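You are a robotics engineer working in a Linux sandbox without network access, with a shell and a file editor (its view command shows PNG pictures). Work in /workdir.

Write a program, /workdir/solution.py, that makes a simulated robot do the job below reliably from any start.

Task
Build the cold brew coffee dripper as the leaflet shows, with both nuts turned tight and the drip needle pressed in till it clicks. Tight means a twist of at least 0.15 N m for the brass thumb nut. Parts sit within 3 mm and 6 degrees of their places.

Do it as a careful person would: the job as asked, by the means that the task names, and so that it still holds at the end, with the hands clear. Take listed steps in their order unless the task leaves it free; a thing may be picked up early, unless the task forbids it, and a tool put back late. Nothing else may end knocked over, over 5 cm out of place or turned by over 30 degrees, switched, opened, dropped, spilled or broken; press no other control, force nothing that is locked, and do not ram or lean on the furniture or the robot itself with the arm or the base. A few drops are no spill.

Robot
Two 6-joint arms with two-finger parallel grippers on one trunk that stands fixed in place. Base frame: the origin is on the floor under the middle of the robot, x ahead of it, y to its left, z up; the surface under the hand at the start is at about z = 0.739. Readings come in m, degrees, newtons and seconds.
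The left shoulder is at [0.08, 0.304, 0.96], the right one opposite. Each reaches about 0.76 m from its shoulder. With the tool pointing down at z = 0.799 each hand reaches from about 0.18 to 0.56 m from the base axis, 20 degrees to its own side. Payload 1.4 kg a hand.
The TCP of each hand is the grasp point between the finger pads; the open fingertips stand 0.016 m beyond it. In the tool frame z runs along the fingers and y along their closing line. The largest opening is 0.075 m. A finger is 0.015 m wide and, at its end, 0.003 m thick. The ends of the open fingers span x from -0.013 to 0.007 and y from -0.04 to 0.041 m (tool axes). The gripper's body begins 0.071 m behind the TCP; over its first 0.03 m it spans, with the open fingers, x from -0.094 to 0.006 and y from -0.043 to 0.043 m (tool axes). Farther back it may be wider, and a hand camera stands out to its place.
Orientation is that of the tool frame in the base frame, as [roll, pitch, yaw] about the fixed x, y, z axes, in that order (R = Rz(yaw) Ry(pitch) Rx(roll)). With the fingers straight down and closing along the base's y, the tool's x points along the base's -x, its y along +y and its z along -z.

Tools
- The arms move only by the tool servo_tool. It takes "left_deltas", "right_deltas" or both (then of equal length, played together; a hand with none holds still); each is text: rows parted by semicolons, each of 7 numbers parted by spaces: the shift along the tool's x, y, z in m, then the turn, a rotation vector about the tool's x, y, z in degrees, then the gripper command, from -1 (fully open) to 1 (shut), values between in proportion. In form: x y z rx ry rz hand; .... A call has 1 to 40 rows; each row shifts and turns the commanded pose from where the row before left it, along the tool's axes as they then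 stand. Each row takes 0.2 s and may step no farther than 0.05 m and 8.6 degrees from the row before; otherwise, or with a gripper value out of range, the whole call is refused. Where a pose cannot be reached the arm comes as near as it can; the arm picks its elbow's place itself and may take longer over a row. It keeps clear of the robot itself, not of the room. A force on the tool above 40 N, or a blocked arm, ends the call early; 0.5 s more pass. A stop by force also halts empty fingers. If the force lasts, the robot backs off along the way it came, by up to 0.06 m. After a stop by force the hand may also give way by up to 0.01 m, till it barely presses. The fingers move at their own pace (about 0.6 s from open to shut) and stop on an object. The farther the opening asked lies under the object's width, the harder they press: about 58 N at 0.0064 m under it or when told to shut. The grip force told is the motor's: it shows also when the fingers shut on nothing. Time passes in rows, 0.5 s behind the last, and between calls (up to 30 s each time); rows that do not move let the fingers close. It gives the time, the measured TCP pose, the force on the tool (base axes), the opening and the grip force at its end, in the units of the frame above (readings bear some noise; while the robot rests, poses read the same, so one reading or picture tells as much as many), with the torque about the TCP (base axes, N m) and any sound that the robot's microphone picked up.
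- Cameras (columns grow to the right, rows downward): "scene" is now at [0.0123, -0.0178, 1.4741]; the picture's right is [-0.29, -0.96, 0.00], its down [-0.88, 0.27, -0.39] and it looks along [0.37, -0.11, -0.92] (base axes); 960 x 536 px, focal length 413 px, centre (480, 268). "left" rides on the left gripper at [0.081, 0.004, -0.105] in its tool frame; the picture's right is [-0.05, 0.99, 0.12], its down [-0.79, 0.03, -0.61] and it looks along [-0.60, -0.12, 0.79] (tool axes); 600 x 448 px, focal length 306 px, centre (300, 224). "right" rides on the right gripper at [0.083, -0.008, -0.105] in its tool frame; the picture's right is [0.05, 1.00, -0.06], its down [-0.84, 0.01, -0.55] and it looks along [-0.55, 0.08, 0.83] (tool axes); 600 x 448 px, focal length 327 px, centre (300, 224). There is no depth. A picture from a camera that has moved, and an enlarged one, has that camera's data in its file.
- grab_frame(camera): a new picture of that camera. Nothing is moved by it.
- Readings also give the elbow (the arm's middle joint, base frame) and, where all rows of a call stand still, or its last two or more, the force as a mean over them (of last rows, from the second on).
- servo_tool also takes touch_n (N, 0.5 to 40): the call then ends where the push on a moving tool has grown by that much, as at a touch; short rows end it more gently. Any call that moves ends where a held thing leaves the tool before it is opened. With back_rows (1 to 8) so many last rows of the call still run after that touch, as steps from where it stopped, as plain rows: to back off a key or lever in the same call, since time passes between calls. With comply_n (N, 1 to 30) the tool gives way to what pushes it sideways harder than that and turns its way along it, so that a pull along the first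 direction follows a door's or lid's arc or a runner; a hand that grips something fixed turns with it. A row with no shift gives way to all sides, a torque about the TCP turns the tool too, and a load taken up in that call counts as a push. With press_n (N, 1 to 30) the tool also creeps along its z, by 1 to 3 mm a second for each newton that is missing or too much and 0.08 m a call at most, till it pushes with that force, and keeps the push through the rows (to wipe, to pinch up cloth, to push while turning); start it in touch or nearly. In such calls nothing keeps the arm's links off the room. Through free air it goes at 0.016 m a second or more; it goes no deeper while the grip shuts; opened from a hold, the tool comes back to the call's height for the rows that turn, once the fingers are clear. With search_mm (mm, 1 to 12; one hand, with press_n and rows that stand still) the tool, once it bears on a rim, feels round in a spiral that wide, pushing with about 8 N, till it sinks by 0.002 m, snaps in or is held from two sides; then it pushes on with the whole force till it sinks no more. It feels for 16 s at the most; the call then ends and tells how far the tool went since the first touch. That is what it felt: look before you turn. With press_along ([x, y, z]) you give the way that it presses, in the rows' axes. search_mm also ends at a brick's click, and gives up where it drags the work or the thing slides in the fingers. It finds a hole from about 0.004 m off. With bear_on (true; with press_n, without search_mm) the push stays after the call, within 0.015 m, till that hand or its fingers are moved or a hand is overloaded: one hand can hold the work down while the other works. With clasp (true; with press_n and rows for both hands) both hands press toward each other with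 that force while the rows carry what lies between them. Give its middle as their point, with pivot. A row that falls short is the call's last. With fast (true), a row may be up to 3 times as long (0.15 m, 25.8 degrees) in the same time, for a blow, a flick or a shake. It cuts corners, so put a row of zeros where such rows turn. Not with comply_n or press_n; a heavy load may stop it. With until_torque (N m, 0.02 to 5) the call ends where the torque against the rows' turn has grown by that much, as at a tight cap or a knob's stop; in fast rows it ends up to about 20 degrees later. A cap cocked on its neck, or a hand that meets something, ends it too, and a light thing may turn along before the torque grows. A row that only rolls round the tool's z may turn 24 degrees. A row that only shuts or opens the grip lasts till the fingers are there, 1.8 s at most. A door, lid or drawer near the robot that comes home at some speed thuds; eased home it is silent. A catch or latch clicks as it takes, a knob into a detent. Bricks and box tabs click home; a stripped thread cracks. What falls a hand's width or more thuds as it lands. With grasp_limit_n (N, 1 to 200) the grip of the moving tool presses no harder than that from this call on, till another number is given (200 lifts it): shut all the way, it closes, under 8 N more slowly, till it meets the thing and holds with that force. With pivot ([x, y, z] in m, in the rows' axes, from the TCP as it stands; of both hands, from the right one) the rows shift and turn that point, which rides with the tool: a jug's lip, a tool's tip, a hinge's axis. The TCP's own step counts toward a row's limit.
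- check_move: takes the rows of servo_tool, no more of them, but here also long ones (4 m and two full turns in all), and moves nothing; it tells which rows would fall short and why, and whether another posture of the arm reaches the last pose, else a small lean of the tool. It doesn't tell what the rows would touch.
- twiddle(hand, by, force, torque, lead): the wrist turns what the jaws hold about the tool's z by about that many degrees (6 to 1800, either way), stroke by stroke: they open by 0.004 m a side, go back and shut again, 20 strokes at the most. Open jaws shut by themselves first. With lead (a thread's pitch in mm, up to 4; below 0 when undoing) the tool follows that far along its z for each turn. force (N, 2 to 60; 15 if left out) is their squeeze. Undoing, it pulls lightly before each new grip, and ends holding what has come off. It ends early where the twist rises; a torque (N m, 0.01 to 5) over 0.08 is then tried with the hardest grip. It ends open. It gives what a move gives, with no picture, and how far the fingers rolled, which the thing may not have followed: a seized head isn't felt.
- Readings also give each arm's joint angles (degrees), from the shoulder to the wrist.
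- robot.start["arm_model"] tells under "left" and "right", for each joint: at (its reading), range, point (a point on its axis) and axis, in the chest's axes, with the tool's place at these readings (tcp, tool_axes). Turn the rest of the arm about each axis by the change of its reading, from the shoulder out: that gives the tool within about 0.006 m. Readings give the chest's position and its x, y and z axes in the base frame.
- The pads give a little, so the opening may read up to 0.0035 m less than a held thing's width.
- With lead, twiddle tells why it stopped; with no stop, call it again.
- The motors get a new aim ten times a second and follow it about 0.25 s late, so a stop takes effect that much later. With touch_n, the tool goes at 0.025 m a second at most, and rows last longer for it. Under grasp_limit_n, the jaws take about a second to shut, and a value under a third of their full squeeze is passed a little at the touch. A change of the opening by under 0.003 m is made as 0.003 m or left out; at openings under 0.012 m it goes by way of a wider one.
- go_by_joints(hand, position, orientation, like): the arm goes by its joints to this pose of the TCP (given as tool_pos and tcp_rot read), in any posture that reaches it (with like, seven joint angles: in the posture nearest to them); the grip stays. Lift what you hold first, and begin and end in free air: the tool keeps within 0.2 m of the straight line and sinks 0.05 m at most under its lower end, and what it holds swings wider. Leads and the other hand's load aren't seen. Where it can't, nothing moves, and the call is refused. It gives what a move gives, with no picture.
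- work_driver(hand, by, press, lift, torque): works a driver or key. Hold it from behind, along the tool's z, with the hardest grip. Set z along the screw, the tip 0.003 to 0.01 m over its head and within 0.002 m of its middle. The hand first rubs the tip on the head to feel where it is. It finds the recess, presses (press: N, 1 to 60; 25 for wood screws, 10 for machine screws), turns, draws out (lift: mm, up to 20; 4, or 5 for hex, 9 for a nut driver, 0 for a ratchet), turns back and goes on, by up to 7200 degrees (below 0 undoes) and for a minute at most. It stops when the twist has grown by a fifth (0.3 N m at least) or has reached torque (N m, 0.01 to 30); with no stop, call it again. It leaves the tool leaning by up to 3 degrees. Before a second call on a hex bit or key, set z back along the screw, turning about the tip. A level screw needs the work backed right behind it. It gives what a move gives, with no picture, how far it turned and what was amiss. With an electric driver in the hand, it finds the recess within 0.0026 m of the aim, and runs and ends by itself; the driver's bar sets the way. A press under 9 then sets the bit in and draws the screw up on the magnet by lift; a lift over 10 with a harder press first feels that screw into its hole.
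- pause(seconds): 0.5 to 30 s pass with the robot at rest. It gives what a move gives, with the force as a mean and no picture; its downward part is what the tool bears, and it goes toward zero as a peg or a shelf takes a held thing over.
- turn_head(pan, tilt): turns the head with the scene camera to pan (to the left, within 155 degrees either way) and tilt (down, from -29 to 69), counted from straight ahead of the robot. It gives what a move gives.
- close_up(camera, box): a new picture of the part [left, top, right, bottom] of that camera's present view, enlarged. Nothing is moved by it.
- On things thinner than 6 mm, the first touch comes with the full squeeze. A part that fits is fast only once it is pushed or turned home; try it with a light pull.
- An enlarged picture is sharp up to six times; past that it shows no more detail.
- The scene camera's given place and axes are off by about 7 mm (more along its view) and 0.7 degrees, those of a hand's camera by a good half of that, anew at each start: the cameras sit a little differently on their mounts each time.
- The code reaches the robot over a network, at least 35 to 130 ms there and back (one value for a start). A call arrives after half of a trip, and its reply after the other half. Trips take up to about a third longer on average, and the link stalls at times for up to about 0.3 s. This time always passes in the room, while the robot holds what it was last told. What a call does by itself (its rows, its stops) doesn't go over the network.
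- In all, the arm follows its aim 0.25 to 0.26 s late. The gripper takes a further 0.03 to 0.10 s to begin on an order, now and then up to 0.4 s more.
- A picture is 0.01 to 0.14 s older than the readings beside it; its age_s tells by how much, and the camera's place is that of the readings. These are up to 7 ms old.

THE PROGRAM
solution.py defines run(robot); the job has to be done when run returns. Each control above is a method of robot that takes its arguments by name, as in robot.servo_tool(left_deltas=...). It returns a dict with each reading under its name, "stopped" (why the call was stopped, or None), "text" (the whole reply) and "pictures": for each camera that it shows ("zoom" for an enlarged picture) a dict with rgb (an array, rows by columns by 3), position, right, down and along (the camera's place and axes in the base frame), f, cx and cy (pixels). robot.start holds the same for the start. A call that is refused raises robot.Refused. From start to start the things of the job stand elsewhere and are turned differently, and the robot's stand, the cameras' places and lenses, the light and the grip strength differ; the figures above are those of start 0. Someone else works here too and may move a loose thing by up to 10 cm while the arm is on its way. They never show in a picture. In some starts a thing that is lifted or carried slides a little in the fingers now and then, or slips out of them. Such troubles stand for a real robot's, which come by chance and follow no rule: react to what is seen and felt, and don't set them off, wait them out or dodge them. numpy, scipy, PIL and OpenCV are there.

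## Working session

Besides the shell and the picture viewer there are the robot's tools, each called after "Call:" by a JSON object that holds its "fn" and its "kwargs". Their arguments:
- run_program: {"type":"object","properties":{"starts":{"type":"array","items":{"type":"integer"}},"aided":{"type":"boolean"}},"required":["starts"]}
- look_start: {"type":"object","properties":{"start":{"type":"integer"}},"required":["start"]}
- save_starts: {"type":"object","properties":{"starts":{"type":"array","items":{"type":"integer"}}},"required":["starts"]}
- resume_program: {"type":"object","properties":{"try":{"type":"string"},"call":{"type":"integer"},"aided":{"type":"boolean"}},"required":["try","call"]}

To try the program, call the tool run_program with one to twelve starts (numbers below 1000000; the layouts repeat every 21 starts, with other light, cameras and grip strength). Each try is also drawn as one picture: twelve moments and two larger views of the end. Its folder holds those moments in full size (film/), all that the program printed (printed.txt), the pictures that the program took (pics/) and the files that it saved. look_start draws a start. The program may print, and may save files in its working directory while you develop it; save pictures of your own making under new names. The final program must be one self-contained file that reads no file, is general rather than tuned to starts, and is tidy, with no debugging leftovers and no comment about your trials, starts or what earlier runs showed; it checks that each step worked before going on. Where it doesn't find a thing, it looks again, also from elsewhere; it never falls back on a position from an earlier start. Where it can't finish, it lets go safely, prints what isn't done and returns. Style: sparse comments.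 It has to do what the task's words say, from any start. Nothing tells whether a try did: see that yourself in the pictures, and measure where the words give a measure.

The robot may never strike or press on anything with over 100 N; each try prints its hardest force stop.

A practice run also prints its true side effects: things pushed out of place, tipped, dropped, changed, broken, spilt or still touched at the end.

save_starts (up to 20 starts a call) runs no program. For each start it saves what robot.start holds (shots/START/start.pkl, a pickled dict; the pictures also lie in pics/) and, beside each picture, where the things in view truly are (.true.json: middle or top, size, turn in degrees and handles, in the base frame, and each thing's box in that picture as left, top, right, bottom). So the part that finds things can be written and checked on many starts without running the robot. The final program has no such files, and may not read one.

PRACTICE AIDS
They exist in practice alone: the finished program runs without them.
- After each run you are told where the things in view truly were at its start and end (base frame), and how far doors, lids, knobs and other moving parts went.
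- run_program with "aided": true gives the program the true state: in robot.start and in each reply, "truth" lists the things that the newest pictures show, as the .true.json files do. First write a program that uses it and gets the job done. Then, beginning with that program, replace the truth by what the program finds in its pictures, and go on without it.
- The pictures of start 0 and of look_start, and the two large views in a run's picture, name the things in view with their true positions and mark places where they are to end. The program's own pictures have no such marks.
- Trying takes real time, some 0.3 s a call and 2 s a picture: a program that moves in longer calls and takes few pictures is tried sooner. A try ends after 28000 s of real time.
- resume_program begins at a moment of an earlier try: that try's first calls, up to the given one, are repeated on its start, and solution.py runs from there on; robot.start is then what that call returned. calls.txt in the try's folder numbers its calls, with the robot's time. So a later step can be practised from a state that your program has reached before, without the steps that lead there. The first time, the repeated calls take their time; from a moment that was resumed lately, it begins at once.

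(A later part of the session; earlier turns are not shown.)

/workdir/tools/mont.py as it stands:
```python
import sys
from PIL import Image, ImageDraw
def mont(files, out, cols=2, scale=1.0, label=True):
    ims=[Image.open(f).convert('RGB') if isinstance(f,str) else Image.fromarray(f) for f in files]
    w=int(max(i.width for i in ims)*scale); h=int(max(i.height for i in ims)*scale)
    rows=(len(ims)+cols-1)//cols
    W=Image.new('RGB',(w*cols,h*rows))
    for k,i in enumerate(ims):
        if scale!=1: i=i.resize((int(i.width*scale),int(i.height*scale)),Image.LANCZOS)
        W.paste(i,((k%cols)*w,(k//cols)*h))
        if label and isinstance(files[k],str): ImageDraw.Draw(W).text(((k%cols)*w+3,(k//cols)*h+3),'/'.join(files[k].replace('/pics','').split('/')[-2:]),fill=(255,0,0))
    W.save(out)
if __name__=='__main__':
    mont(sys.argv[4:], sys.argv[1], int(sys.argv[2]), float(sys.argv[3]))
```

```bash
cd /workdir; cat runs/005_start0/printed.txt | cut -c1-200 | tr -d ','
```

```text
/workdir/runs/005_start0
start 0.0 [0.3118 0.3543 0.9606] [179.7 -0.6 -179.4] [-10.3 6.9 0.0 101.8 71.9 90.4 -9.7] [-0.3 0.3 -0.5] [-0.01 0.01 -0.02] 0.075 None ['scene' 'right' 'left'] 0.0
zero 0.8 [0.3118 0.3544 0.9605] [179.7 -0.6 -179.4] [-10.3 6.9 0.0 101.8 71.9 90.4 -9.7] [0.0 0.1 0.3] [0.02 0.0 -0.01] 0.075 None [] 0.35
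zero 1.6 [0.3118 0.3544 0.9605] [179.7 -0.6 -179.4] [-10.3 6.9 0.0 101.8 71.9 90.4 -9.7] [-0.3 0.5 0.1] [0.04 0.0 -0.01] 0.075 None [] 0.69
time_s: 1.6
left_tool_pos: [0.3118 0.3544 0.9605]
left_tcp_rot: [179.7 -0.6 -179.4]
left_contact_force: [-0.3 0.5 0.1]
left_mean force: [-0.57 -0.1 -0.15]
left_ft_torque: [0.04 0.0 -0.01]
left_finger_gap: 0.075
left_grip_force: 0.0
left_joint angles: [-10.3 6.9 0.0 101.8 71.9 90.4 -9.7]
left_elbow: [0.111 0.3091 1.2222]
right_tool_pos: [0.3243 -0.3946 0.9926]
right_tcp_rot: [-179.6 0.2 -179.4]
right_contact_force: [-1.2 0.0 1.1]
right_mean force: [-0.54 -0.06 -0.38]
right_ft_torque: [0.0 0.0 0.02]
right_finger_gap: 0.075
right_grip_force: 0.0
right_joint angles: [-16.8 10.7 0.0 90.0 79.0 90.3 -17.4]
right_elbow: [0.1261 -0.32 1.219]
left joints allow a turn about the tool's z of: [110.0 -130.0]
chest position: [0.0001 0.0 0.9601]
chest axes: [[1.0 0.0 0.0] [0.0 1.0 0.0] [0.0 0.0 1.0]]
head pan tilt: [-17.0 67.3]
down60 2.8 [0.3074 0.3536 0.903] [179.9 -1.5 -179.4] [-10.3 9.3 0.0 112.5 59.6 90.4 -9.7] [-0.5 -0.5 3.0] [0.01 0.06 0.02] 0.075 None [] 1.23
zero 3.6 [0.3103 0.3542 0.9019] [179.8 -0.7 -179.4] [-10.3 9.3 0.0 112.7 58.6 90.4 -9.7] [0.3 0.0 0.9] [-0.05 0.04 -0.03] 0.075 None [] 1.57
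zero 4.5 [0.3103 0.3542 0.9019] [179.8 -0.7 -179.4] [-10.3 9.3 0.0 112.7 58.6 90.4 -9.7] [0.5 0.4 2.0] [-0.02 0.05 0.01] 0.075 None [] 1.95
pause 8.1 [0.3103 0.3542 0.9019] [179.8 -0.7 -179.4] [-10.3 9.3 0.0 112.7 58.6 90.4 -9.7] [0.8 0.8 1.7] [0.01 0.1 0.02] 0.075 None [] 3.27
ax0 1 9.0 [0.3097 0.3541 0.9012] [179.8 -0.8 -179.4] [-10.3 9.3 0.0 112.8 58.6 90.4 -9.7] [2.1 0.3 1.1] [-0.03 0.07 0.02] 0.075 None [] 3.8
ax0 1 9.8 [0.3084 0.3541 0.9005] [179.8 -1.0 -179.3] [-10.3 9.3 0.0 113.1 58.6 90.4 -9.7] [4.2 0.2 1.5] [-0.01 0.04 -0.01] 0.075 None [] 4.16
ax0 1 10.6 [0.3071 0.354 0.8999] [179.8 -1.1 -179.3] [-10.4 9.1 0.0 113.4 58.5 90.4 -9.7] [5.7 0.7 1.1] [-0.05 0.02 0.04] 0.075 None [] 4.52
ax0 1 11.4 [0.3066 0.3543 0.9004] [179.8 -1.0 -179.2] [-10.5 8.9 0.0 113.6 58.5 90.4 -9.7] [5.6 -0.4 -0.1] [-0.03 0.06 -0.03] 0.075 None [] 4.88
ax0 1 12.2 [0.3053 0.3542 0.9002] [179.8 -1.1 -179.2] [-10.5 8.8 0.0 113.8 58.5 90.4 -9.7] [6.1 0.5 0.5] [-0.02 0.04 0.01] 0.075 None [] 5.26
ax0 1 13.0 [0.3044 0.354 0.9006] [179.8 -1.0 -179.2] [-10.5 8.4 0.0 114.1 58.5 90.4 -9.7] [6.2 -0.2 0.0] [-0.01 0.08 -0.01] 0.075 None [] 5.62
ax0 1 13.8 [0.304 0.3542 0.9003] [179.8 -1.1 -179.1] [-10.6 8.4 0.0 114.2 58.4 90.4 -9.7] [6.6 -0.5 -1.1] [-0.04 0.02 0.05] 0.075 None [] 5.98
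ax0 1 14.7 [0.3028 0.3539 0.9008] [179.8 -1.0 -179.2] [-10.6 8.0 0.0 114.5 58.4 90.4 -9.7] [6.4 0.8 0.1] [-0.02 0.02 0.06] 0.075 None [] 6.49
ax0 -1 15.5 [0.3023 0.3537 0.9005] [179.8 -1.1 -179.2] [-10.6 8.0 0.0 114.6 58.4 90.4 -9.7] [-1.1 -0.4 -0.8] [-0.05 0.07 0.02] 0.075 None [] 6.85
ax0 -1 16.3 [0.3036 0.3541 0.9009] [179.8 -0.9 -179.1] [-10.6 8.1 0.0 114.3 58.4 90.4 -9.7] [-4.9 -1.3 -0.9] [0.0 0.04 0.03] 0.075 None [] 7.2
ax0 -1 17.1 [0.3036 0.3541 0.9009] [179.8 -0.9 -179.1] [-10.6 8.1 0.0 114.3 58.4 90.4 -9.7] [-5.3 -1.4 -1.5] [0.0 0.06 0.03] 0.075 None [] 7.54
ax0 -1 17.9 [0.3056 0.3544 0.9006] [179.8 -0.8 -179.2] [-10.5 8.5 0.0 113.9 58.4 90.4 -9.7] [-3.6 -0.6 0.1] [0.01 0.03 0.04] 0.075 None [] 7.9
ax0 -1 18.7 [0.3062 0.3541 0.901] [179.8 -0.8 -179.2] [-10.5 8.6 0.0 113.8 58.4 90.4 -9.7] [-5.7 -0.9 -0.9] [0.01 0.03 0.02] 0.075 None [] 8.25
ax0 -1 19.6 [0.3072 0.3539 0.9003] [179.8 -0.9 -179.3] [-10.4 8.9 0.0 113.6 58.3 90.4 -9.7] [-5.4 -1.5 -1.6] [-0.04 0.03 0.03] 0.075 None [] 8.61
ax0 -1 20.4 [0.3086 0.3544 0.9007] [179.8 -0.7 -179.3] [-10.4 9.0 0.0 113.3 58.4 90.4 -9.7] [-5.4 -1.0 -0.5] [0.02 0.01 -0.03] 0.075 None [] 9.11
ax0 -1 21.2 [0.3098 0.3544 0.9008] [179.7 -0.7 -179.3] [-10.4 9.2 0.0 113.1 58.4 90.4 -9.7] [-6.0 0.3 -0.6] [-0.01 -0.04 0.06] 0.075 None [] 9.46
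ax1 1 22.0 [0.3097 0.3548 0.9003] [179.8 -0.7 -179.2] [-10.5 9.3 0.0 113.1 58.3 90.4 -9.7] [-4.9 -0.6 -0.3] [-0.02 0.01 0.02] 0.075 None [] 9.81
ax1 1 22.8 [0.3105 0.3557 0.901] [179.7 -0.6 -179.1] [-10.7 9.3 0.0 112.9 58.4 90.4 -9.7] [-4.7 -2.2 -1.2] [-0.04 0.05 0.05] 0.075 None [] 10.16
ax1 1 23.6 [0.3102 0.3569 0.9007] [179.7 -0.6 -179.0] [-10.9 9.4 0.0 112.9 58.3 90.4 -9.9] [-3.3 -1.8 0.5] [0.02 0.02 0.06] 0.075 None [] 10.52
ax1 1 24.4 [0.3097 0.3578 0.9004] [179.7 -0.7 -179.0] [-11.1 9.4 0.0 112.9 58.4 90.4 -10.1] [-5.5 -1.5 -0.6] [-0.04 0.02 0.04] 0.075 None [] 10.87
ax1 1 25.3 [0.311 0.3587 0.901] [179.7 -0.6 -179.0] [-11.2 9.5 0.0 112.6 58.4 90.4 -10.2] [-5.3 -1.6 -0.6] [-0.02 -0.01 0.06] 0.075 None [] 11.22
ax1 1 26.1 [0.3111 0.36 0.9012] [179.7 -0.5 -179.0] [-11.4 9.5 0.0 112.5 58.4 90.4 -10.4] [-6.1 -1.2 -2.1] [-0.01 -0.04 0.04] 0.075 None [] 11.72
ax1 1 26.9 [0.311 0.3603 0.9008] [179.7 -0.5 -179.0] [-11.5 9.6 0.0 112.5 58.3 90.4 -10.5] [-3.9 -3.1 -0.2] [-0.03 0.0 0.08] 0.075 None [] 12.06
ax1 1 27.7 [0.3113 0.3614 0.9011] [179.7 -0.5 -179.0] [-11.7 9.6 0.0 112.4 58.4 90.4 -10.7] [-5.0 -1.8 -0.9] [0.0 0.0 0.07] 0.075 None [] 12.4
ax1 -1 28.5 [0.3114 0.3612 0.901] [179.7 -0.5 -179.1] [-11.6 9.6 0.0 112.4 58.3 90.4 -10.7] [-1.4 -0.4 1.0] [0.0 0.05 0.04] 0.075 None [] 12.75
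ax1 -1 29.3 [0.3115 0.3605 0.9012] [179.7 -0.5 -179.2] [-11.5 9.6 0.0 112.5 58.3 90.4 -10.7] [-0.1 -0.3 2.9] [0.01 0.02 0.0] 0.075 None [] 13.1
ax1 -1 30.1 [0.3114 0.3598 0.901] [179.7 -0.5 -179.3] [-11.3 9.6 0.0 112.5 58.3 90.4 -10.7] [1.7 1.7 1.3] [-0.01 0.01 0.04] 0.075 None [] 13.45
ax1 -1 31.0 [0.3114 0.3593 0.9012] [179.7 -0.5 -179.4] [-11.2 9.6 0.0 112.5 58.4 90.4 -10.7] [0.7 1.4 -0.8] [0.02 0.0 -0.02] 0.075 None [] 13.8
ax1 -1 31.8 [0.3115 0.3585 0.9011] [179.7 -0.6 -179.6] [-11.1 9.6 0.0 112.6 58.4 90.4 -10.6] [1.8 1.7 -0.7] [-0.01 -0.01 -0.02] 0.075 None [] 14.3
ax1 -1 32.6 [0.3115 0.3564 0.9008] [179.7 -0.6 -179.9] [-10.7 9.6 0.0 112.6 58.4 90.4 -10.5] [-0.1 0.8 0.5] [0.0 0.01 -0.07] 0.075 None [] 14.67
ax1 -1 33.4 [0.3114 0.3563 0.9008] [179.7 -0.6 -179.9] [-10.6 9.6 0.0 112.6 58.4 90.4 -10.5] [3.3 2.4 1.1] [0.02 0.01 -0.08] 0.075 None [] 15.03
ax1 -1 34.2 [0.311 0.355 0.9004] [179.8 -0.7 -179.9] [-10.4 9.5 0.0 112.7 58.4 90.4 -10.3] [5.3 1.8 0.7] [0.0 0.04 -0.02] 0.075 None [] 15.39
ax2 1 35.1 [0.31 0.3546 0.8996] [179.8 -0.9 -179.8] [-10.4 9.6 0.0 113.0 58.3 90.4 -10.2] [5.1 2.3 0.8] [0.0 0.06 -0.02] 0.075 None [] 15.76
ax2 1 35.9 [0.3098 0.3548 0.8989] [179.8 -0.9 -179.8] [-10.4 9.6 0.0 113.1 58.2 90.4 -10.2] [2.3 1.2 0.7] [-0.02 0.03 -0.05] 0.075 None [] 16.1
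ax2 1 36.7 [0.3095 0.3547 0.8983] [179.8 -1.0 -179.8] [-10.4 9.6 0.0 113.2 58.1 90.4 -10.2] [2.0 1.0 0.6] [0.0 0.02 -0.04] 0.075 None [] 16.44
ax2 1 37.5 [0.3099 0.3552 0.8976] [179.8 -0.8 -179.7] [-10.5 9.6 0.0 113.4 57.7 90.4 -10.2] [1.3 0.7 2.1] [-0.01 0.06 -0.02] 0.075 None [] 16.95
ax2 1 38.3 [0.3101 0.3551 0.8968] [179.8 -0.7 -179.7] [-10.4 9.6 0.0 113.5 57.5 90.4 -10.2] [0.1 1.4 2.2] [0.0 0.03 -0.03] 0.075 None [] 17.28
ax2 1 39.1 [0.3103 0.3551 0.8963] [179.8 -0.7 -179.8] [-10.4 9.7 0.0 113.6 57.4 90.4 -10.2] [-0.7 0.5 2.7] [-0.04 0.03 -0.04] 0.075 None [] 17.62
ax2 1 40.0 [0.3105 0.3549 0.8954] [179.8 -0.7 -179.8] [-10.4 9.8 0.0 113.7 57.2 90.4 -10.2] [-0.1 -0.9 1.8] [-0.02 0.06 -0.07] 0.075 None [] 17.97
ax2 1 40.8 [0.3108 0.3548 0.8947] [179.8 -0.7 -179.8] [-10.4 9.9 0.0 113.7 57.0 90.4 -10.2] [-0.7 1.6 2.4] [0.01 0.03 -0.06] 0.075 None [] 18.32
ax2 -1 41.6 [0.3103 0.355 0.8946] [179.8 -0.7 -179.7] [-10.4 9.9 0.0 113.8 57.0 90.4 -10.2] [1.3 0.1 2.4] [0.03 0.08 -0.05] 0.075 None [] 18.66
ax2 -1 42.4 [0.3103 0.3549 0.8947] [179.8 -0.7 -179.8] [-10.4 9.9 0.0 113.8 57.0 90.4 -10.2] [-2.0 -0.9 0.7] [0.0 0.01 -0.02] 0.075 None [] 19.01
ax2 -1 43.2 [0.3105 0.3549 0.8951] [179.8 -0.7 -179.8] [-10.4 9.8 0.0 113.7 57.1 90.4 -10.2] [-2.8 -0.4 -1.5] [0.05 -0.04 -0.08] 0.075 None [] 19.5
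ax2 -1 44.0 [0.3118 0.3549 0.8959] [179.7 -0.5 -179.8] [-10.4 9.8 0.0 113.5 57.2 90.4 -10.2] [-1.7 -0.2 -2.3] [-0.01 -0.03 -0.02] 0.075 None [] 19.87
ax2 -1 44.9 [0.3118 0.3549 0.896] [179.7 -0.5 -179.8] [-10.4 9.8 0.0 113.5 57.2 90.4 -10.2] [-2.1 -0.4 -2.4] [-0.01 -0.05 -0.07] 0.075 None [] 20.22
ax2 -1 45.7 [0.3117 0.3549 0.8968] [179.7 -0.5 -179.8] [-10.4 9.7 0.0 113.3 57.4 90.4 -10.2] [1.3 0.7 -2.9] [0.05 -0.06 -0.04] 0.075 None [] 20.58
ax2 -1 46.5 [0.3117 0.3548 0.8974] [179.7 -0.5 -179.8] [-10.3 9.7 0.0 113.2 57.6 90.4 -10.2] [0.3 0.5 -3.7] [0.03 -0.05 -0.09] 0.075 None [] 20.94
ax2 -1 47.3 [0.3115 0.3548 0.8982] [179.7 -0.6 -179.8] [-10.3 9.7 0.0 113.1 57.8 90.4 -10.1] [0.2 0.9 -3.2] [0.0 -0.05 -0.08] 0.075 None [] 21.3
long 55.9 [0.3115 0.3548 0.8982] [179.7 -0.6 -179.8] [-10.3 9.7 0.0 113.1 57.8 90.4 -10.1] [-0.2 2.1 -2.9] [0.02 -0.01 -0.05] 0.075 None [] 24.55
25.04494833946228 dict_keys(['stopped' 'text' 'taken' 'pictures'])
25.366329193115234 dict_keys(['stopped' 'text' '2.99 times; it has an f cx and cy of its own' 'pictures']) (448 600 3)
25.88098645210266
left hand would fall short: row 1 (row 1: joint 4 at its end (1 is at the shoulder); short by 0.17 m and 0.0 degrees; no clear posture reaches the last pose from here) 25.989545822143555
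```

```bash
mkdir -p /workdir/src /workdir/exp; cd /workdir; cat > src/a_geom.py <<'EOF'
import numpy as np
import cv2
from scipy import ndimage
from scipy.optimize import linear_sum_assignment

UP = np.array([0.0, 0.0, 1.0])
DEG = np.pi / 180
MM = 0.001


# ---------------------------------------------------------------- geometry

def unit(v):
    return v / (np.linalg.norm(v, axis=-1, keepdims=True) + 1e-12)


def norm(v):
    return float(np.linalg.norm(v))


def rot(vec):
    return cv2.Rodrigues(np.asarray(vec, float))[0]


def rotvec(R):
    w = np.array([R[2, 1] - R[1, 2], R[0, 2] - R[2, 0], R[1, 0] - R[0, 1]]) / 2
    sin, cos = norm(w), (np.trace(R) - 1) / 2
    if cos < -0.99:
        return cv2.Rodrigues(np.ascontiguousarray(R))[0].ravel()
    return w * (np.arctan2(sin, cos) / sin if sin > 1e-9 else 1.0)


def rx(a):
    c, s = np.cos(a), np.sin(a)
    return np.array([[1, 0, 0], [0, c, -s], [0, s, c]])


def ry(a):
    c, s = np.cos(a), np.sin(a)
    return np.array([[c, 0, s], [0, 1, 0], [-s, 0, c]])


def rz(a):
    c, s = np.cos(a), np.sin(a)
    return np.array([[c, -s, 0], [s, c, 0], [0, 0, 1]])


def frame(p=(0, 0, 0), R=None):
    T = np.eye(4)
    T[:3, 3] = p
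    if R is not None:
        T[:3, :3] = R
    return T


def inv(T):
    return frame(-T[:3, :3].T @ T[:3, 3], T[:3, :3].T)


def apply(T, P):
    return np.asarray(P, float) @ T[:3, :3].T + T[:3, 3]


def shifted(T, d):
    return frame(T[:3, 3] + d, T[:3, :3])


def raised(T, h):
    return shifted(T, UP * h)


def blend(A, B, t):
    turn = rotvec(A[:3, :3].T @ B[:3, :3])
    return frame(A[:3, 3] + t * (B[:3, 3] - A[:3, 3]), A[:3, :3] @ rot(t * turn))


def gap_between(A, B):
    return norm(A[:3, 3] - B[:3, 3]), norm(rotvec(A[:3, :3].T @ B[:3, :3]))


def wrap(a, period=2 * np.pi):
    return (a + period / 2) % period - period / 2


def yaw_of(T):
    return float(np.arctan2(T[1, 0], T[0, 0]))


def tilt_of(T):
    return float(np.arccos(np.clip(T[2, 2], -1, 1)))


def heading(a):
    return np.array([np.cos(a), np.sin(a), 0.0])
EOF
cat > src/b_kin.py <<'EOF'
from a_geom import *


# ---------------------------------------------------------------- kinematics

SIDE = {'left': 1, 'right': -1}
TOOL_DOWN = np.diag([-1.0, 1.0, -1.0])
WRIST_TO_TCP = np.array([0.044, 0.0, 0.1663])
UPPER_ARM, FOREARM, FOREARM_RISE = 0.264, np.hypot(0.245, 0.06), np.arctan2(0.06, 0.245)
JOINT_LOW = np.array([-140, -88, 15, -88, -88, -118]) * DEG
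JOINT_HIGH = np.array([140, 118, 175, 88, 88, 118]) * DEG


def shoulder(hand):
    return np.array([0.06, 0.3 * SIDE[hand], 0.96])


def bearing(hand, p):
    d = np.asarray(p)[:2] - shoulder(hand)[:2]
    return float(np.arctan2(d[1], d[0]))


def tool_axes(yaw, lean):
    """Fingers leaning from straight down toward the heading `yaw`, closing line level."""
    return rz(yaw) @ ry(-lean) @ TOOL_DOWN


def chain(hand, q):
    """Tool pose, and a point on and the direction of each joint's axis."""
    Z = rz(q[0])
    start = shoulder(hand)
    lift = start + 0.02 * Z[:, 0]
    elbow = lift + UPPER_ARM * (Z @ ry(q[1]))[:, 2]
    bend = elbow + Z @ ry(q[1] + q[2] - np.pi / 2) @ (0.245, 0, 0.06)
    B = Z @ ry(q[1] + q[2] + q[3] - np.pi)
    wrist = bend - 0.074 * B[:, 2]
    R = B @ rx(q[4]) @ rz(q[5]) @ TOOL_DOWN
    points = np.array([start, lift, elbow, bend, wrist, wrist])
    axes = np.array([UP, Z[:, 1], Z[:, 1], Z[:, 1], B[:, 0], -R[:, 2]])
    return frame(wrist + R @ WRIST_TO_TCP, R), points, axes


def forward(hand, q):
    return chain(hand, q)[0]


def inverse(hand, T, margin=None):
    """Elbow-up joint angles; with a margin, None unless they keep that far from their ends."""
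    R = T[:3, :3]
    w = T[:3, 3] - R @ WRIST_TO_TCP - shoulder(hand)
    q1 = np.arctan2(w[1], w[0])
    M = rz(-q1) @ R @ TOOL_DOWN
    pitch = np.arctan2(M[0, 2], M[2, 2])
    q5 = -np.arcsin(np.clip(M[1, 2], -1, 1))
    q6 = np.arctan2(M[1, 0], M[1, 1])
    out = np.hypot(w[0], w[1]) - 0.02 + 0.074 * np.sin(pitch)
    up = w[2] + 0.074 * np.cos(pitch)
    cos = (out ** 2 + up ** 2 - UPPER_ARM ** 2 - FOREARM ** 2) / (2 * UPPER_ARM * FOREARM)
    fold = np.arccos(np.clip(cos, -1, 1))
    q2 = np.arctan2(out, up) - np.arctan2(FOREARM * np.sin(fold), UPPER_ARM + FOREARM * np.cos(fold))
    q3 = fold + FOREARM_RISE
    q = np.array([q1, q2, q3, pitch + np.pi - q2 - q3, q5, q6])
    if margin is not None:
        room = margin * np.array([1, 1, 3, 1, 1, 1])
        if np.any(q < JOINT_LOW + room) or np.any(q > JOINT_HIGH - room):
            return None
    return q
EOF
cat > exp/lib0.py <<'EOF'
import sys; sys.path.insert(0,'/workdir/src')
from b_kin import *
import pickle, json, time
class Rec:
    """Logs every call and reply (without pixels)."""
    def __init__(s, robot):
        s._r=robot; s.start=robot.start; s.Refused=robot.Refused; s.n=0; s.f=open('log.pkl','wb'); s.last=robot.start
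        s._put('start',{},robot.start)
    def _put(s,name,kw,r):
        d={k:v for k,v in r.items() if k!='pictures'}
        d['pictures']={c:{k:v for k,v in p.items() if k!='rgb'} for c,p in r['pictures'].items()}
        pickle.dump((s.n,name,kw,d),s.f); s.f.flush()
    def note(s,*a):
        pickle.dump((s.n,'note',a,{}),s.f); s.f.flush()
    def __getattr__(s,name):
        def call(**kw):
            r=getattr(s._r,name)(**kw); s.n+=1; s._put(name,kw,r)
            if 'left_tool_pos' in r: s.last=r
            return r
        return call
def readpose(r,h):
    a=np.radians(r[h+'_tcp_rot']); return frame(r[h+'_tool_pos'], rz(a[2])@ry(a[1])@rx(a[0]))
def readq(r,h):
    a=np.array(r[h+'_joint angles']);s=SIDE[h]
    return np.radians([-s*a[0],a[1],a[3],a[4],s*(a[5]-90),s*a[6]])
OUT=None
def say(*a):
    global OUT
    if OUT is None: OUT=open('say.txt','w')
    print(*a,file=OUT,flush=True)
np.set_printoptions(precision=2,suppress=True,linewidth=200)
class A0:
    def __init__(s,robot,h):
        s.r=robot;s.h=h;s.cmd=s.pose;s.grip=-1 if robot.last[h+'_finger_gap']>.074 else 1
    @property
    def pose(s): return readpose(s.r.last,s.h)
    def rows(s,poses,**kw):
        for k in range(0,len(poses),40):
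            rows=[]
            for T in poses[k:k+40]:
                D=inv(s.cmd)@T;s.cmd=T
                rows.append(' '.join('%.6f'%v for v in (*D[:3,3],*(rotvec(D[:3,:3])/DEG),s.grip)))
            r=s.r.servo_tool(**{s.h+'_deltas':';'.join(rows)},**kw)
            if r['stopped']:
                say('STOP',r['stopped'],s.err()); s.cmd=s.pose; break
        return r
    def err(s):
        P=s.pose
        return np.r_[(P[:3,3]-s.cmd[:3,3])*1000, rotvec(P[:3,:3]@s.cmd[:3,:3].T)/DEG]
    def line(s,T,step=.03,still=2,**kw):
        d,a=gap_between(s.cmd,T);n=max(1,int(np.ceil(max(d/step,a/(7*DEG)))))
        return s.rows([blend(s.cmd,T,(i+1)/n) for i in range(n)]+[T]*still,**kw)
    def joint(s,T,step=.03,still=2,**kw):
        q0=inverse(s.h,s.cmd);q1=inverse(s.h,T,0.0)
        assert q1 is not None, inverse(s.h,T)/DEG
        n=1
        while True:
            P=[forward(s.h,q0+(q1-q0)*i/n) for i in range(n+1)]
            g=np.array([gap_between(a,b) for a,b in zip(P,P[1:])]).max(0)
            f=max(g[0]/step,g[1]/(7.5*DEG))
            if f<=1: break
            n=int(np.ceil(n*f))
        return s.rows(P[1:]+[T]*still,**kw)
    def jaws(s,gap,**kw):
        s.grip=float(np.clip(1-2*gap/.075,-1,1))
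        return s.rows([s.cmd],**kw)
    def park(s):
        a=SIDE[s.h]*65*DEG
        return s.joint(frame(shoulder(s.h)+.25*heading(a)+[0,0,.05],tool_axes(a,0)))
def proj(p, X):
    d = np.array(X) - p['position']
    z = d @ p['along']
    return p['cx'] + p['f']*(d@p['right'])/z, p['cy'] + p['f']*(d@p['down'])/z
def zoom(robot,cam,p,X,k=6):
    u,v=proj(p,X);w,h=p['cx']/k,p['cy']/k
    u=np.clip(u,w,2*p['cx']-w);v=np.clip(v,h,2*p['cy']-h)
    return robot.close_up(camera=cam,box=[float(x) for x in (u-w,v-h,u+w,v+h)])
def loadlog(d):
    L=[];f=open(d+'/log.pkl','rb')
    while True:
        try: L.append(pickle.load(f))
        except EOFError: return L
EOF
cat > solution.py <<'EOF'
import sys; sys.path.insert(0,'/workdir/exp')
from lib0 import *
def run(robot):
    robot=Rec(robot)
    T={t['name']:t for t in robot.start['truth']}
    B=np.array(T['dripper base']['centre']); B[2]=T['dripper base']['foot_top_z'][1]
    arms={h:A0(robot,h) for h in SIDE}
    for a in arms.values():
        say(gap_between(a.pose,forward(a.h,readq(robot.last,a.h))))
        a.park(); say(a.err())
    robot.turn_head(pan=0,tilt=60)
    robot.pause(seconds=1)
    p=robot.grab_frame(camera='scene')['pictures']['scene']
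    zoom(robot,'scene',p,B,4)
    rng=np.random.default_rng(0)
    for a in arms.values():
        n=0
        while n<22:
            yaw=bearing(a.h,B)+rng.uniform(-100,100)*DEG; lean=rng.uniform(-40,15)*DEG
            R=tool_axes(yaw,lean)@rx(rng.uniform(-15,15)*DEG)
            d=rng.uniform(.2,.34)
            loc=np.array([.083,0,-.105])+d*unit(np.array([-.35,0,.93]))
            P=frame(B-R@loc,R)
            q=inverse(a.h,P,5*DEG)
            if q is None or P[2,3]<.88 or apply(P,[-.09,0,-.07])[2]<.9 or P[0,3]>.48 or P[0,3]<.25 or apply(P,[.09,0,-.1])[0]<.2: continue
            n+=1
            a.joint(P); e=a.err(); a.rows([P]*2); say(a.h,q/DEG,e,a.err())
            robot.grab_frame(camera=a.h)
            if n%3==0: zoom(robot,'scene',p,apply(P,[-.02,0,-.06]),2.5)
        a.joint(raised(P,.02) if inverse(a.h,raised(P,.02),0.) is not None else P)
        a.park()
EOF
```

```text
(no output)
```

Call:
{"fn": "run_program", "kwargs": {"starts": [0,2], "aided": true}}

```text
start 0: the program ran to its end; ended at 231 s after 156 calls; force stops 0; side effects: none; picture: runs/006_start0/film.png
truly, at the start (base frame, m): dripper base middle [0.34, -0.094, 0.751], turned 158.0 degrees; long post middle [0.594, 0.16, 0.817], turned 37.0 degrees; short post middle [0.621, 0.126, 0.799], turned -153.0 degrees; long post middle [0.568, 0.194, 0.817], turned 132.0 degrees; short post middle [0.647, 0.091, 0.799], turned -153.0 degrees; dripper shelf middle [0.404, -0.267, 0.759], turned 22.0 degrees; dripper shelf middle [0.417, -0.369, 0.759], turned 7.0 degrees; cork cup middle [0.363, 0.232, 0.754], turned 92.0 degrees; coffee beaker middle [0.513, -0.195, 0.778], turned -154.0 degrees; beaker funnel middle [0.596, -0.047, 0.749], turned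 152.0 degrees; amber grounds glass middle [0.333, 0.144, 0.768], turned -126.0 degrees; steel filter middle [0.245, -0.319, 0.762], turned -57.0 degrees; shower dish middle [0.278, -0.606, 0.747], turned -30.0 degrees; blue water flask middle [0.511, -0.013, 0.775], turned -23.0 degrees; flask lid middle [0.289, 0.312, 0.746], turned 169.0 degrees; brass thumb nut middle [0.389, -0.533, 0.746], turned 91.0 degrees
truly, at the end (base frame, m): dripper base middle [0.34, -0.094, 0.751], turned 158.0 degrees; long post middle [0.594, 0.16, 0.817], turned 37.0 degrees; short post middle [0.621, 0.126, 0.799], turned -153.0 degrees; long post middle [0.568, 0.194, 0.817], turned 132.0 degrees; short post middle [0.647, 0.091, 0.799], turned -153.0 degrees; dripper shelf middle [0.404, -0.267, 0.759], turned 22.0 degrees; dripper shelf middle [0.417, -0.369, 0.759], turned 7.0 degrees; cork cup middle [0.363, 0.232, 0.754], turned 92.0 degrees; coffee beaker middle [0.513, -0.195, 0.778], turned -154.0 degrees; beaker funnel middle [0.596, -0.047, 0.749], turned 152.0 degrees; amber grounds glass middle [0.333, 0.144, 0.768], turned -126.0 degrees; steel filter middle [0.245, -0.319, 0.762], turned -57.0 degrees; shower dish middle [0.278, -0.606, 0.747], turned -30.0 degrees; blue water flask middle [0.511, -0.013, 0.775], turned -23.0 degrees; flask lid middle [0.289, 0.312, 0.746], turned 169.0 degrees; brass thumb nut middle [0.389, -0.533, 0.746], turned 91.0 degrees

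start 2: the program ran to its end; ended at 220 s after 156 calls; force stops 0; side effects: none; picture: runs/006_start2/film.png
truly, at the start (base frame, m): dripper base middle [0.36, 0.052, 0.757], turned -87.0 degrees; long post middle [0.605, 0.218, 0.829], turned 86.0 degrees; short post middle [0.608, 0.171, 0.809], turned -4.0 degrees; long post middle [0.601, 0.265, 0.829], turned -90.0 degrees; short post middle [0.612, 0.124, 0.809], turned 6.0 degrees; dripper shelf middle [0.358, -0.154, 0.766], turned -166.0 degrees; dripper shelf middle [0.379, -0.271, 0.766], turned -161.0 degrees; cork cup middle [0.558, -0.26, 0.76], turned -155.0 degrees; coffee beaker middle [0.438, 0.294, 0.787], turned 84.0 degrees; beaker funnel middle [0.558, -0.421, 0.755], turned -98.0 degrees; amber grounds glass middle [0.333, 0.206, 0.776], turned -107.0 degrees; steel filter middle [0.551, 0.413, 0.769], turned -80.0 degrees; shower dish middle [0.537, 0.046, 0.753], turned 113.0 degrees; blue water flask middle [0.516, -0.147, 0.783], turned -97.0 degrees; flask lid middle [0.327, 0.409, 0.752], turned -162.0 degrees; brass thumb nut middle [0.407, -0.47, 0.752], turned -122.0 degrees
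truly, at the end (base frame, m): dripper base middle [0.36, 0.052, 0.757], turned -87.0 degrees; long post middle [0.605, 0.218, 0.829], turned 86.0 degrees; short post middle [0.608, 0.171, 0.809], turned -4.0 degrees; long post middle [0.601, 0.265, 0.829], turned -90.0 degrees; short post middle [0.612, 0.124, 0.809], turned 6.0 degrees; dripper shelf middle [0.358, -0.154, 0.766], turned -166.0 degrees; dripper shelf middle [0.379, -0.271, 0.766], turned -161.0 degrees; cork cup middle [0.558, -0.26, 0.76], turned -155.0 degrees; coffee beaker middle [0.438, 0.294, 0.787], turned 84.0 degrees; beaker funnel middle [0.558, -0.421, 0.755], turned -98.0 degrees; amber grounds glass middle [0.333, 0.206, 0.776], turned -107.0 degrees; steel filter middle [0.551, 0.413, 0.769], turned -80.0 degrees; shower dish middle [0.537, 0.046, 0.753], turned 113.0 degrees; blue water flask middle [0.516, -0.147, 0.783], turned -97.0 degrees; flask lid middle [0.327, 0.409, 0.752], turned -162.0 degrees; brass thumb nut middle [0.407, -0.47, 0.752], turned -122.0 degrees
```

```bash
cd /workdir; ls runs; ls -l --time-style=full-iso runs/*/log.pkl runs/*/solution.py | tail -4; head -16 runs/006_start0/say.txt; python3 tools/mont.py pics/a.png 4 0.8 $(ls runs/006_start0/pics/*_left.png | head -12)
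```

```text
003_start0
004_start0
005_start0
006_start0
006_start2
-rw-r--r-- 1 agent agent 618267 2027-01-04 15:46:58.032848518 +0000 runs/006_start0/log.pkl
-rw-r--r-- 1 agent agent   1413 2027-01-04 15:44:46.527078621 +0000 runs/006_start0/solution.py
-rw-r--r-- 1 agent agent 616625 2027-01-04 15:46:57.732848505 +0000 runs/006_start2/log.pkl
-rw-r--r-- 1 agent agent   1413 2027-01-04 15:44:50.543152963 +0000 runs/006_start2/solution.py
(0.0003598604677992569, 0.001033438125843887)
[-0.65  1.92 -0.4   0.44  0.23 -0.5 ]
(0.0002932823198895115, 0.0004234404844668185)
[-0.45 -1.72 -1.9  -0.53  0.41  0.6 ]
left [-46.69  50.84  52.88  69.97 -14.45 -10.96] [-0.5   2.27  1.87  0.5  -0.17  0.7 ] [-0.5   2.27  1.87  0.5  -0.17  0.7 ]
left [-59.03  36.64  69.25  63.14   5.18 -17.1 ] [-2.78  0.64 -1.86  0.02  1.01  0.43] [-2.68  0.64 -1.86  0.05  0.91  0.44]
left [-53.79  39.05  70.4   58.35  -2.73 -12.44] [ 0.57  2.49  2.49  0.65 -0.25 -0.57] [ 0.47  2.39  2.49  0.65 -0.25 -0.57]
left [-48.    29.17  87.91  44.91  -8.51  17.05] [-0.4   2.44 -1.61  0.83  0.12 -0.58] [-0.4   2.24 -1.51  0.83  0.12 -0.48]
left [-43.21  42.58  69.1   60.62 -12.71  53.76] [ 1.64 -0.04  1.72  0.   -0.85 -0.61] [ 1.64  0.26  1.52  0.09 -0.74 -0.62]
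left [-63.61  29.87  76.16  61.76  11.83  -9.75] [-1.6  -0.53 -1.85 -0.06  0.71  0.48] [-1.5  -0.43 -1.85 -0.06  0.71  0.48]
left [-63.63  47.74  58.8   65.84  13.79  -8.09] [-1.27 -1.4   1.79 -0.88  0.23 -0.33] [-1.27 -1.4   1.79 -0.88  0.23 -0.33]
left [-60.95  40.44  60.73  73.03   5.41 -78.44] [ 0.87  0.25 -1.87 -0.11 -0.35  0.65] [ 0.77  0.15 -1.87 -0.11 -0.35  0.55]
left [-49.78  23.36  88.3   51.14  -5.19  28.12] [-0.52  2.02 -1.9   0.82  0.02 -0.21] [-0.42  1.92 -1.8   0.82  0.02 -0.21]
left [-60.07  32.24  84.06  51.46   1.79 -82.15] [-2.87  1.83  0.85 -0.15  0.62  0.62] [-1.17  0.63  1.15 -0.3   0.49  0.52]
left [-39.64  41.77  60.64  73.61 -18.21  61.92] [ 1.45  0.21  0.71 -0.14 -0.82 -0.5 ] [ 1.45  0.11  0.81 -0.14 -0.82 -0.5 ]
left [-55.98  45.73  61.26  68.99  -5.62 -85.18] [-1.4   1.29  2.03 -0.19  0.46  0.73] [-1.2   1.09  1.93 -0.26  0.4   0.44]
```

```bash
cd /workdir; cat > exp/ov0.py <<'EOF'
import sys; sys.path[:0]=['/workdir/exp','/workdir/tools']
from lib0 import *
from mont import mont
import glob
from PIL import Image
def loadpic(f):
    p={k:(np.array(v) if isinstance(v,list) else v) for k,v in json.load(open(f[:-4]+'.json')).items()}
    p['rgb']=np.array(Image.open(f).convert('RGB'));return p
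if __name__=='__main__':
    B=frame([.34,-.094,.763],rz(158*DEG))
    ims=[]
    for f in sorted(glob.glob('runs/006_start0/pics/*_left.png'))[1:7]+sorted(glob.glob('runs/006_start0/pics/*_right.png'))[1:7]:
        p=loadpic(f);im=p['rgb'].copy()
        P=np.array([proj(p,apply(B,[i*.0935,j*.058,0])) for i,j in((1,1),(1,-1),(-1,-1),(-1,1))])
        cv2.polylines(im,[P.astype(np.int32)],True,(255,0,0),1)
        ims.append(im)
    mont(ims,'pics/a.png',4,.75)
    mont(sorted(glob.glob('runs/006_start0/pics/*_zoom.png'))[1:13:2],'pics/b.png',2,.9)
EOF
python3 exp/ov0.py
```

```text
(no output)
```

View /workdir/pics/a.png

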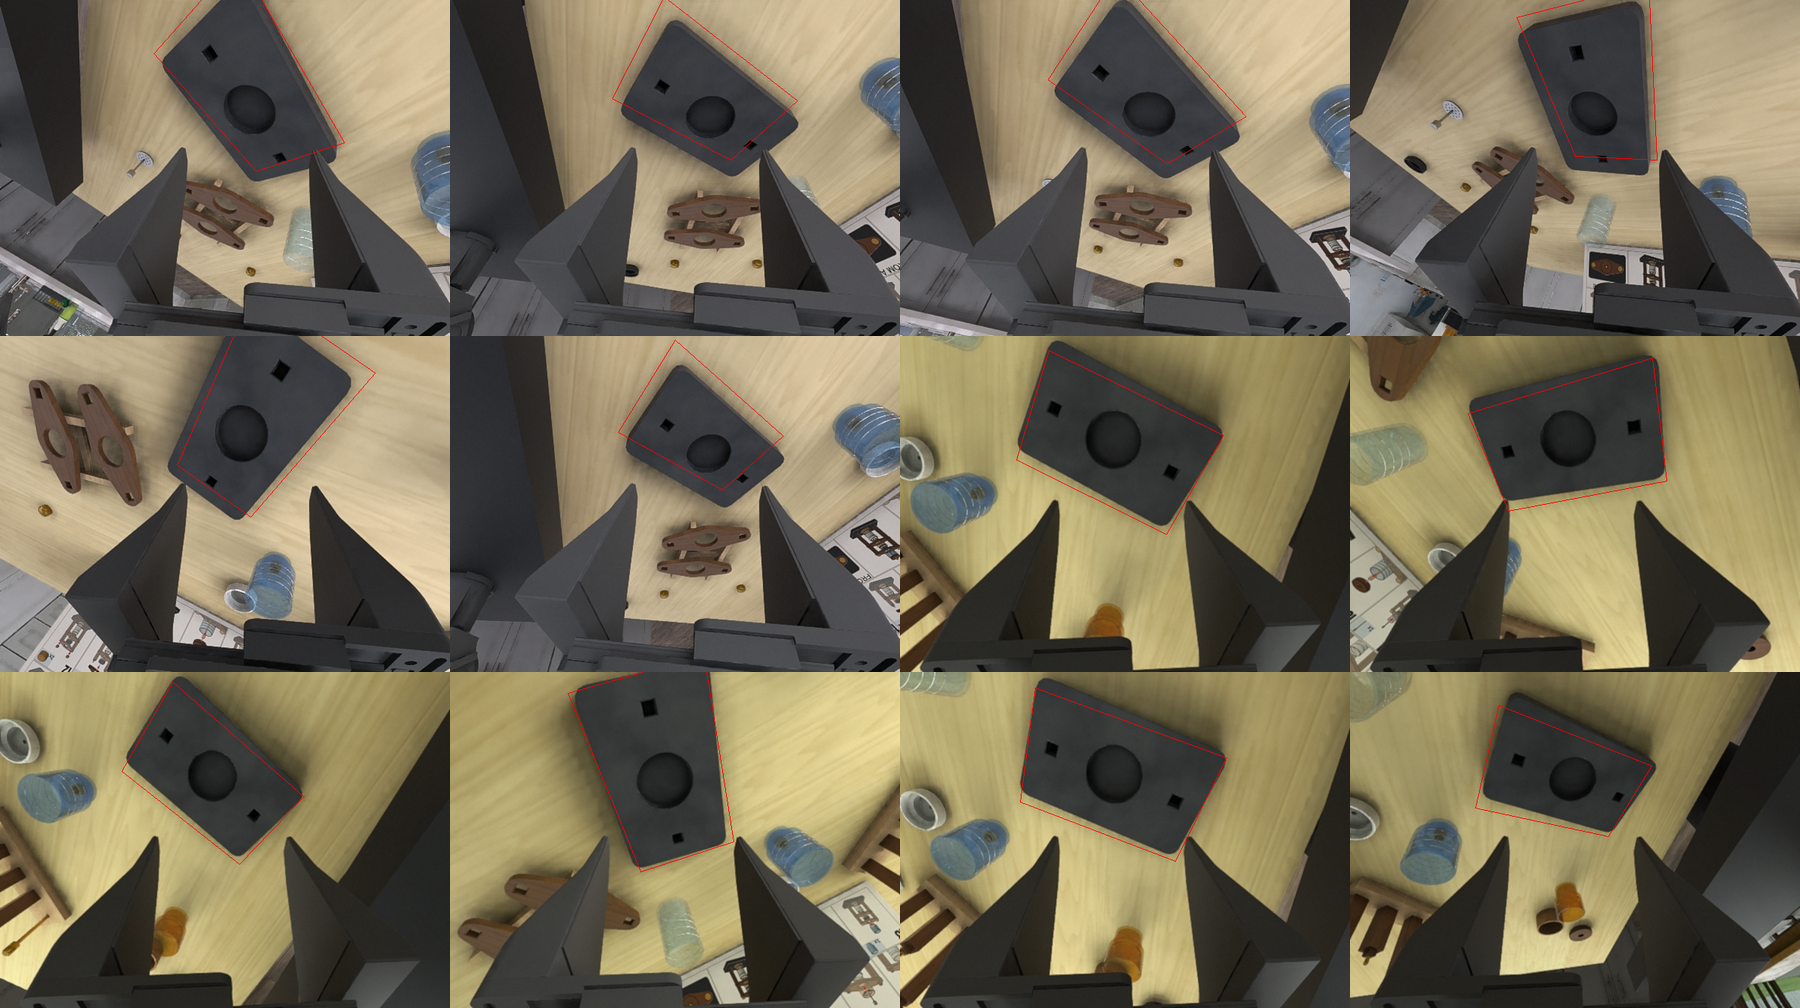

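View /workdir/pics/b.png

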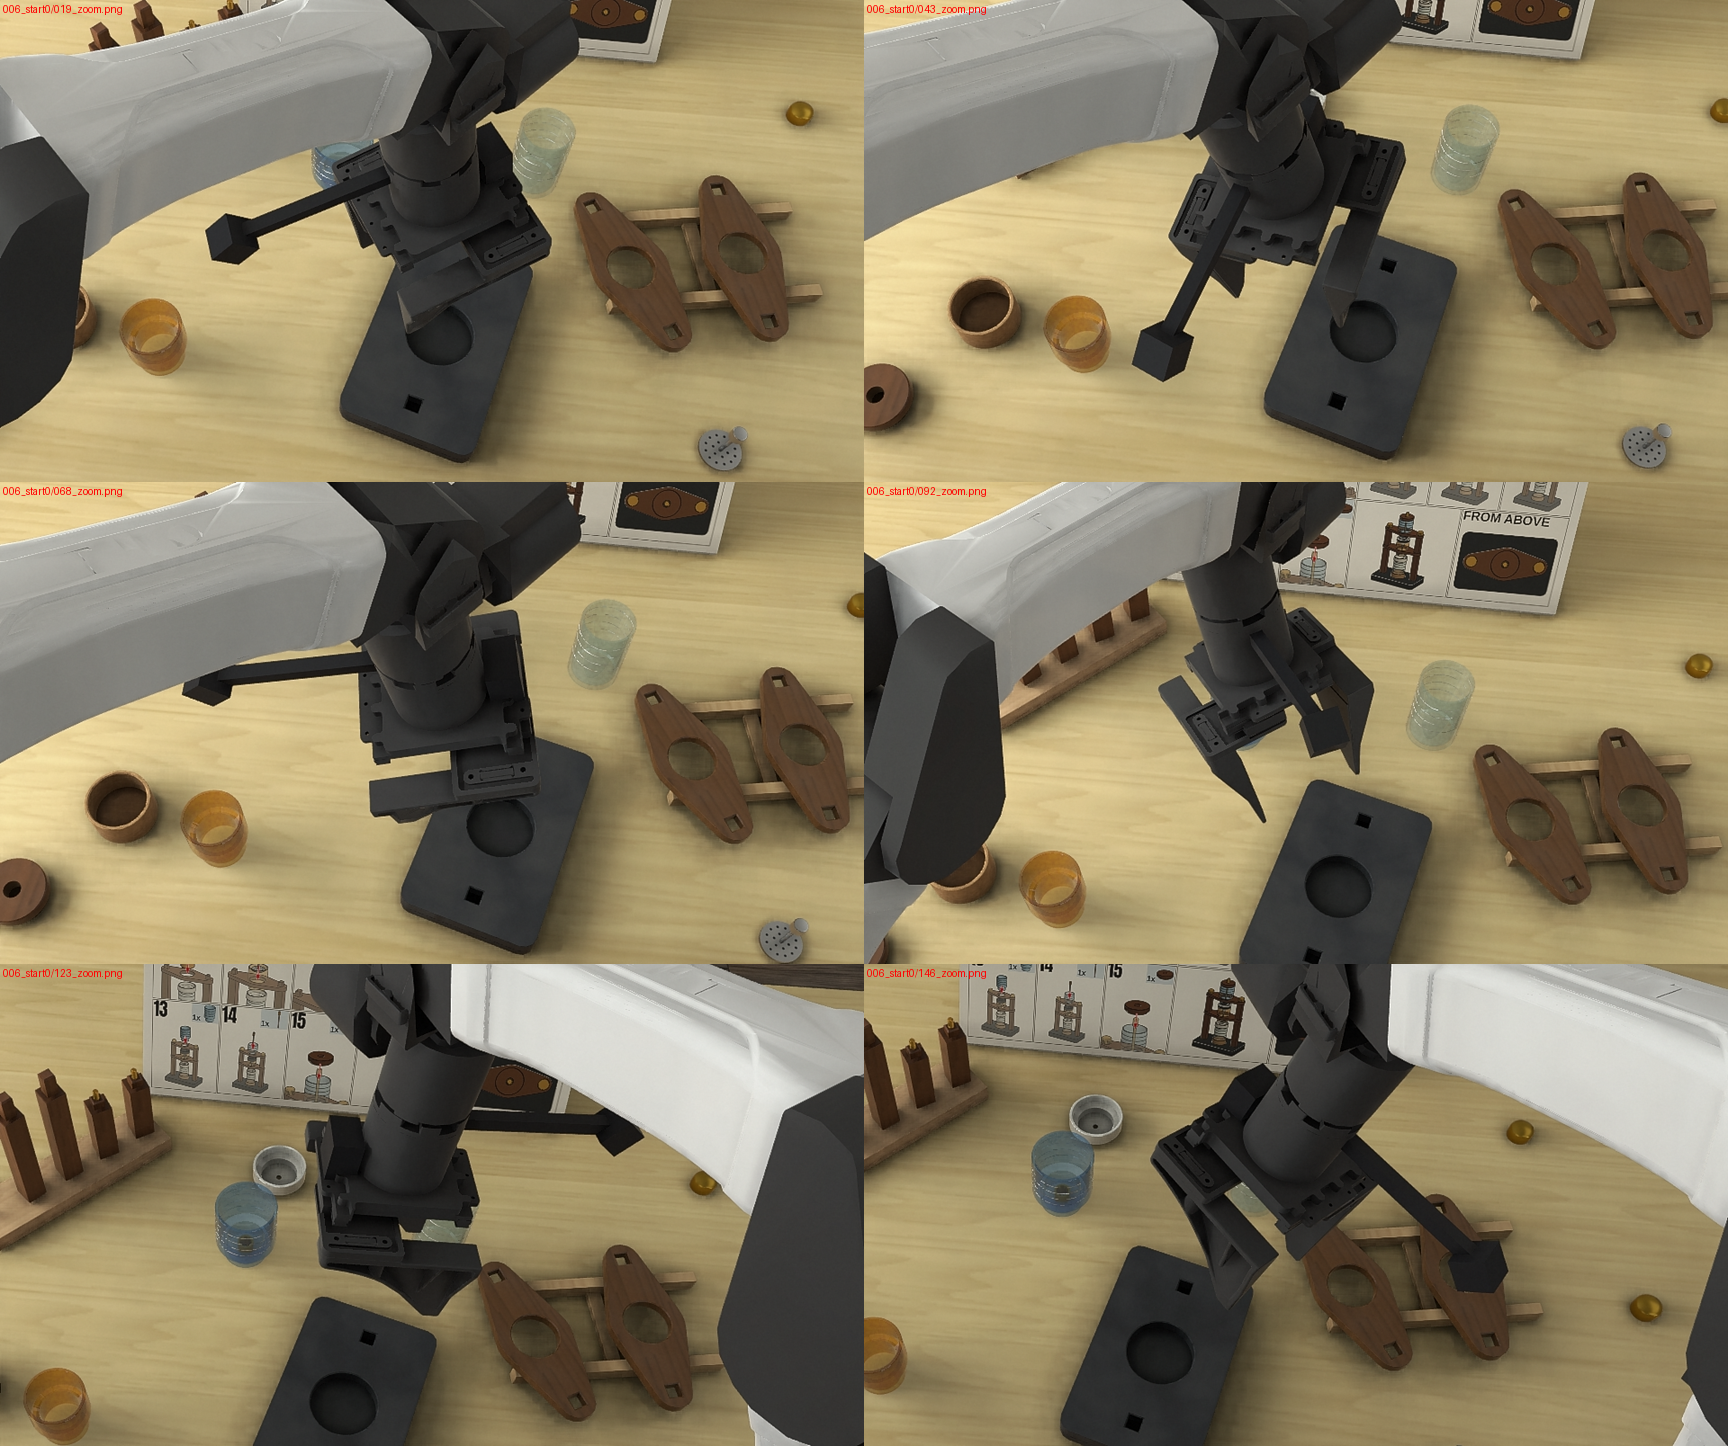

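```bash
cd /workdir
cat > exp/rect.py <<'EOF'
import sys; sys.path[:0]=['/workdir/exp','/workdir/tools']
from ov0 import *
def rectify(p,T,xr,yr,res):
    xs=np.arange(xr[0],xr[1],res);ys=np.arange(yr[1],yr[0],-res)
    X,Y=np.meshgrid(xs,ys);P=apply(T,np.stack([X,Y,0*X],-1).reshape(-1,3))
    u,v=proj(p,P)
    return cv2.remap(p['rgb'],u.reshape(X.shape).astype('f4'),v.reshape(X.shape).astype('f4'),cv2.INTER_CUBIC)
def grid(im,xr,yr,res,step=10):
    for x in np.arange(np.ceil(xr[0]/step)*step,xr[1],step):
        for y in np.arange(np.ceil(yr[0]/step)*step,yr[1],step):
            cv2.drawMarker(im,(int(round((x-xr[0])/res)),int(round((yr[1]-y)/res))),(255,0,0) if x and y else (0,255,0),0,5)
    return im
if __name__=='__main__':
    s=.935e-3
    p=loadpic('runs/006_start0/pics/006_zoom.png')
    a=rectify(p,frame([.34,-.094,.763],rz(158*DEG)*s),(-125,125),(-85,85),.15)
    a=(255*(a/255)**.5).astype('u1')
    p=loadpic('runs/004_start0/pics/011_zoom.png')
    b=rectify(p,frame([.404,-.267,.763],rz(22*DEG)*s),(-125,125),(-55,55),.15)
    Image.fromarray(np.vstack([grid(a,(-125,125),(-85,85),.15),grid(b,(-125,125),(-55,55),.15)])).save('pics/a.png')
EOF
python3 exp/rect.py
```

```text
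Traceback (most recent call last):
  File "/workdir/exp/rect.py", line 15, in <module>
    p=loadpic('runs/006_start0/pics/006_zoom.png')
  File "/workdir/exp/ov0.py", line 7, in loadpic
    p={k:(np.array(v) if isinstance(v,list) else v) for k,v in json.load(open(f[:-4]+'.json')).items()}
                                                                         ~~~~^^^^^^^^^^^^^^^^
FileNotFoundError: [Errno 2] No such file or directory: 'runs/006_start0/pics/006_zoom.json'
```

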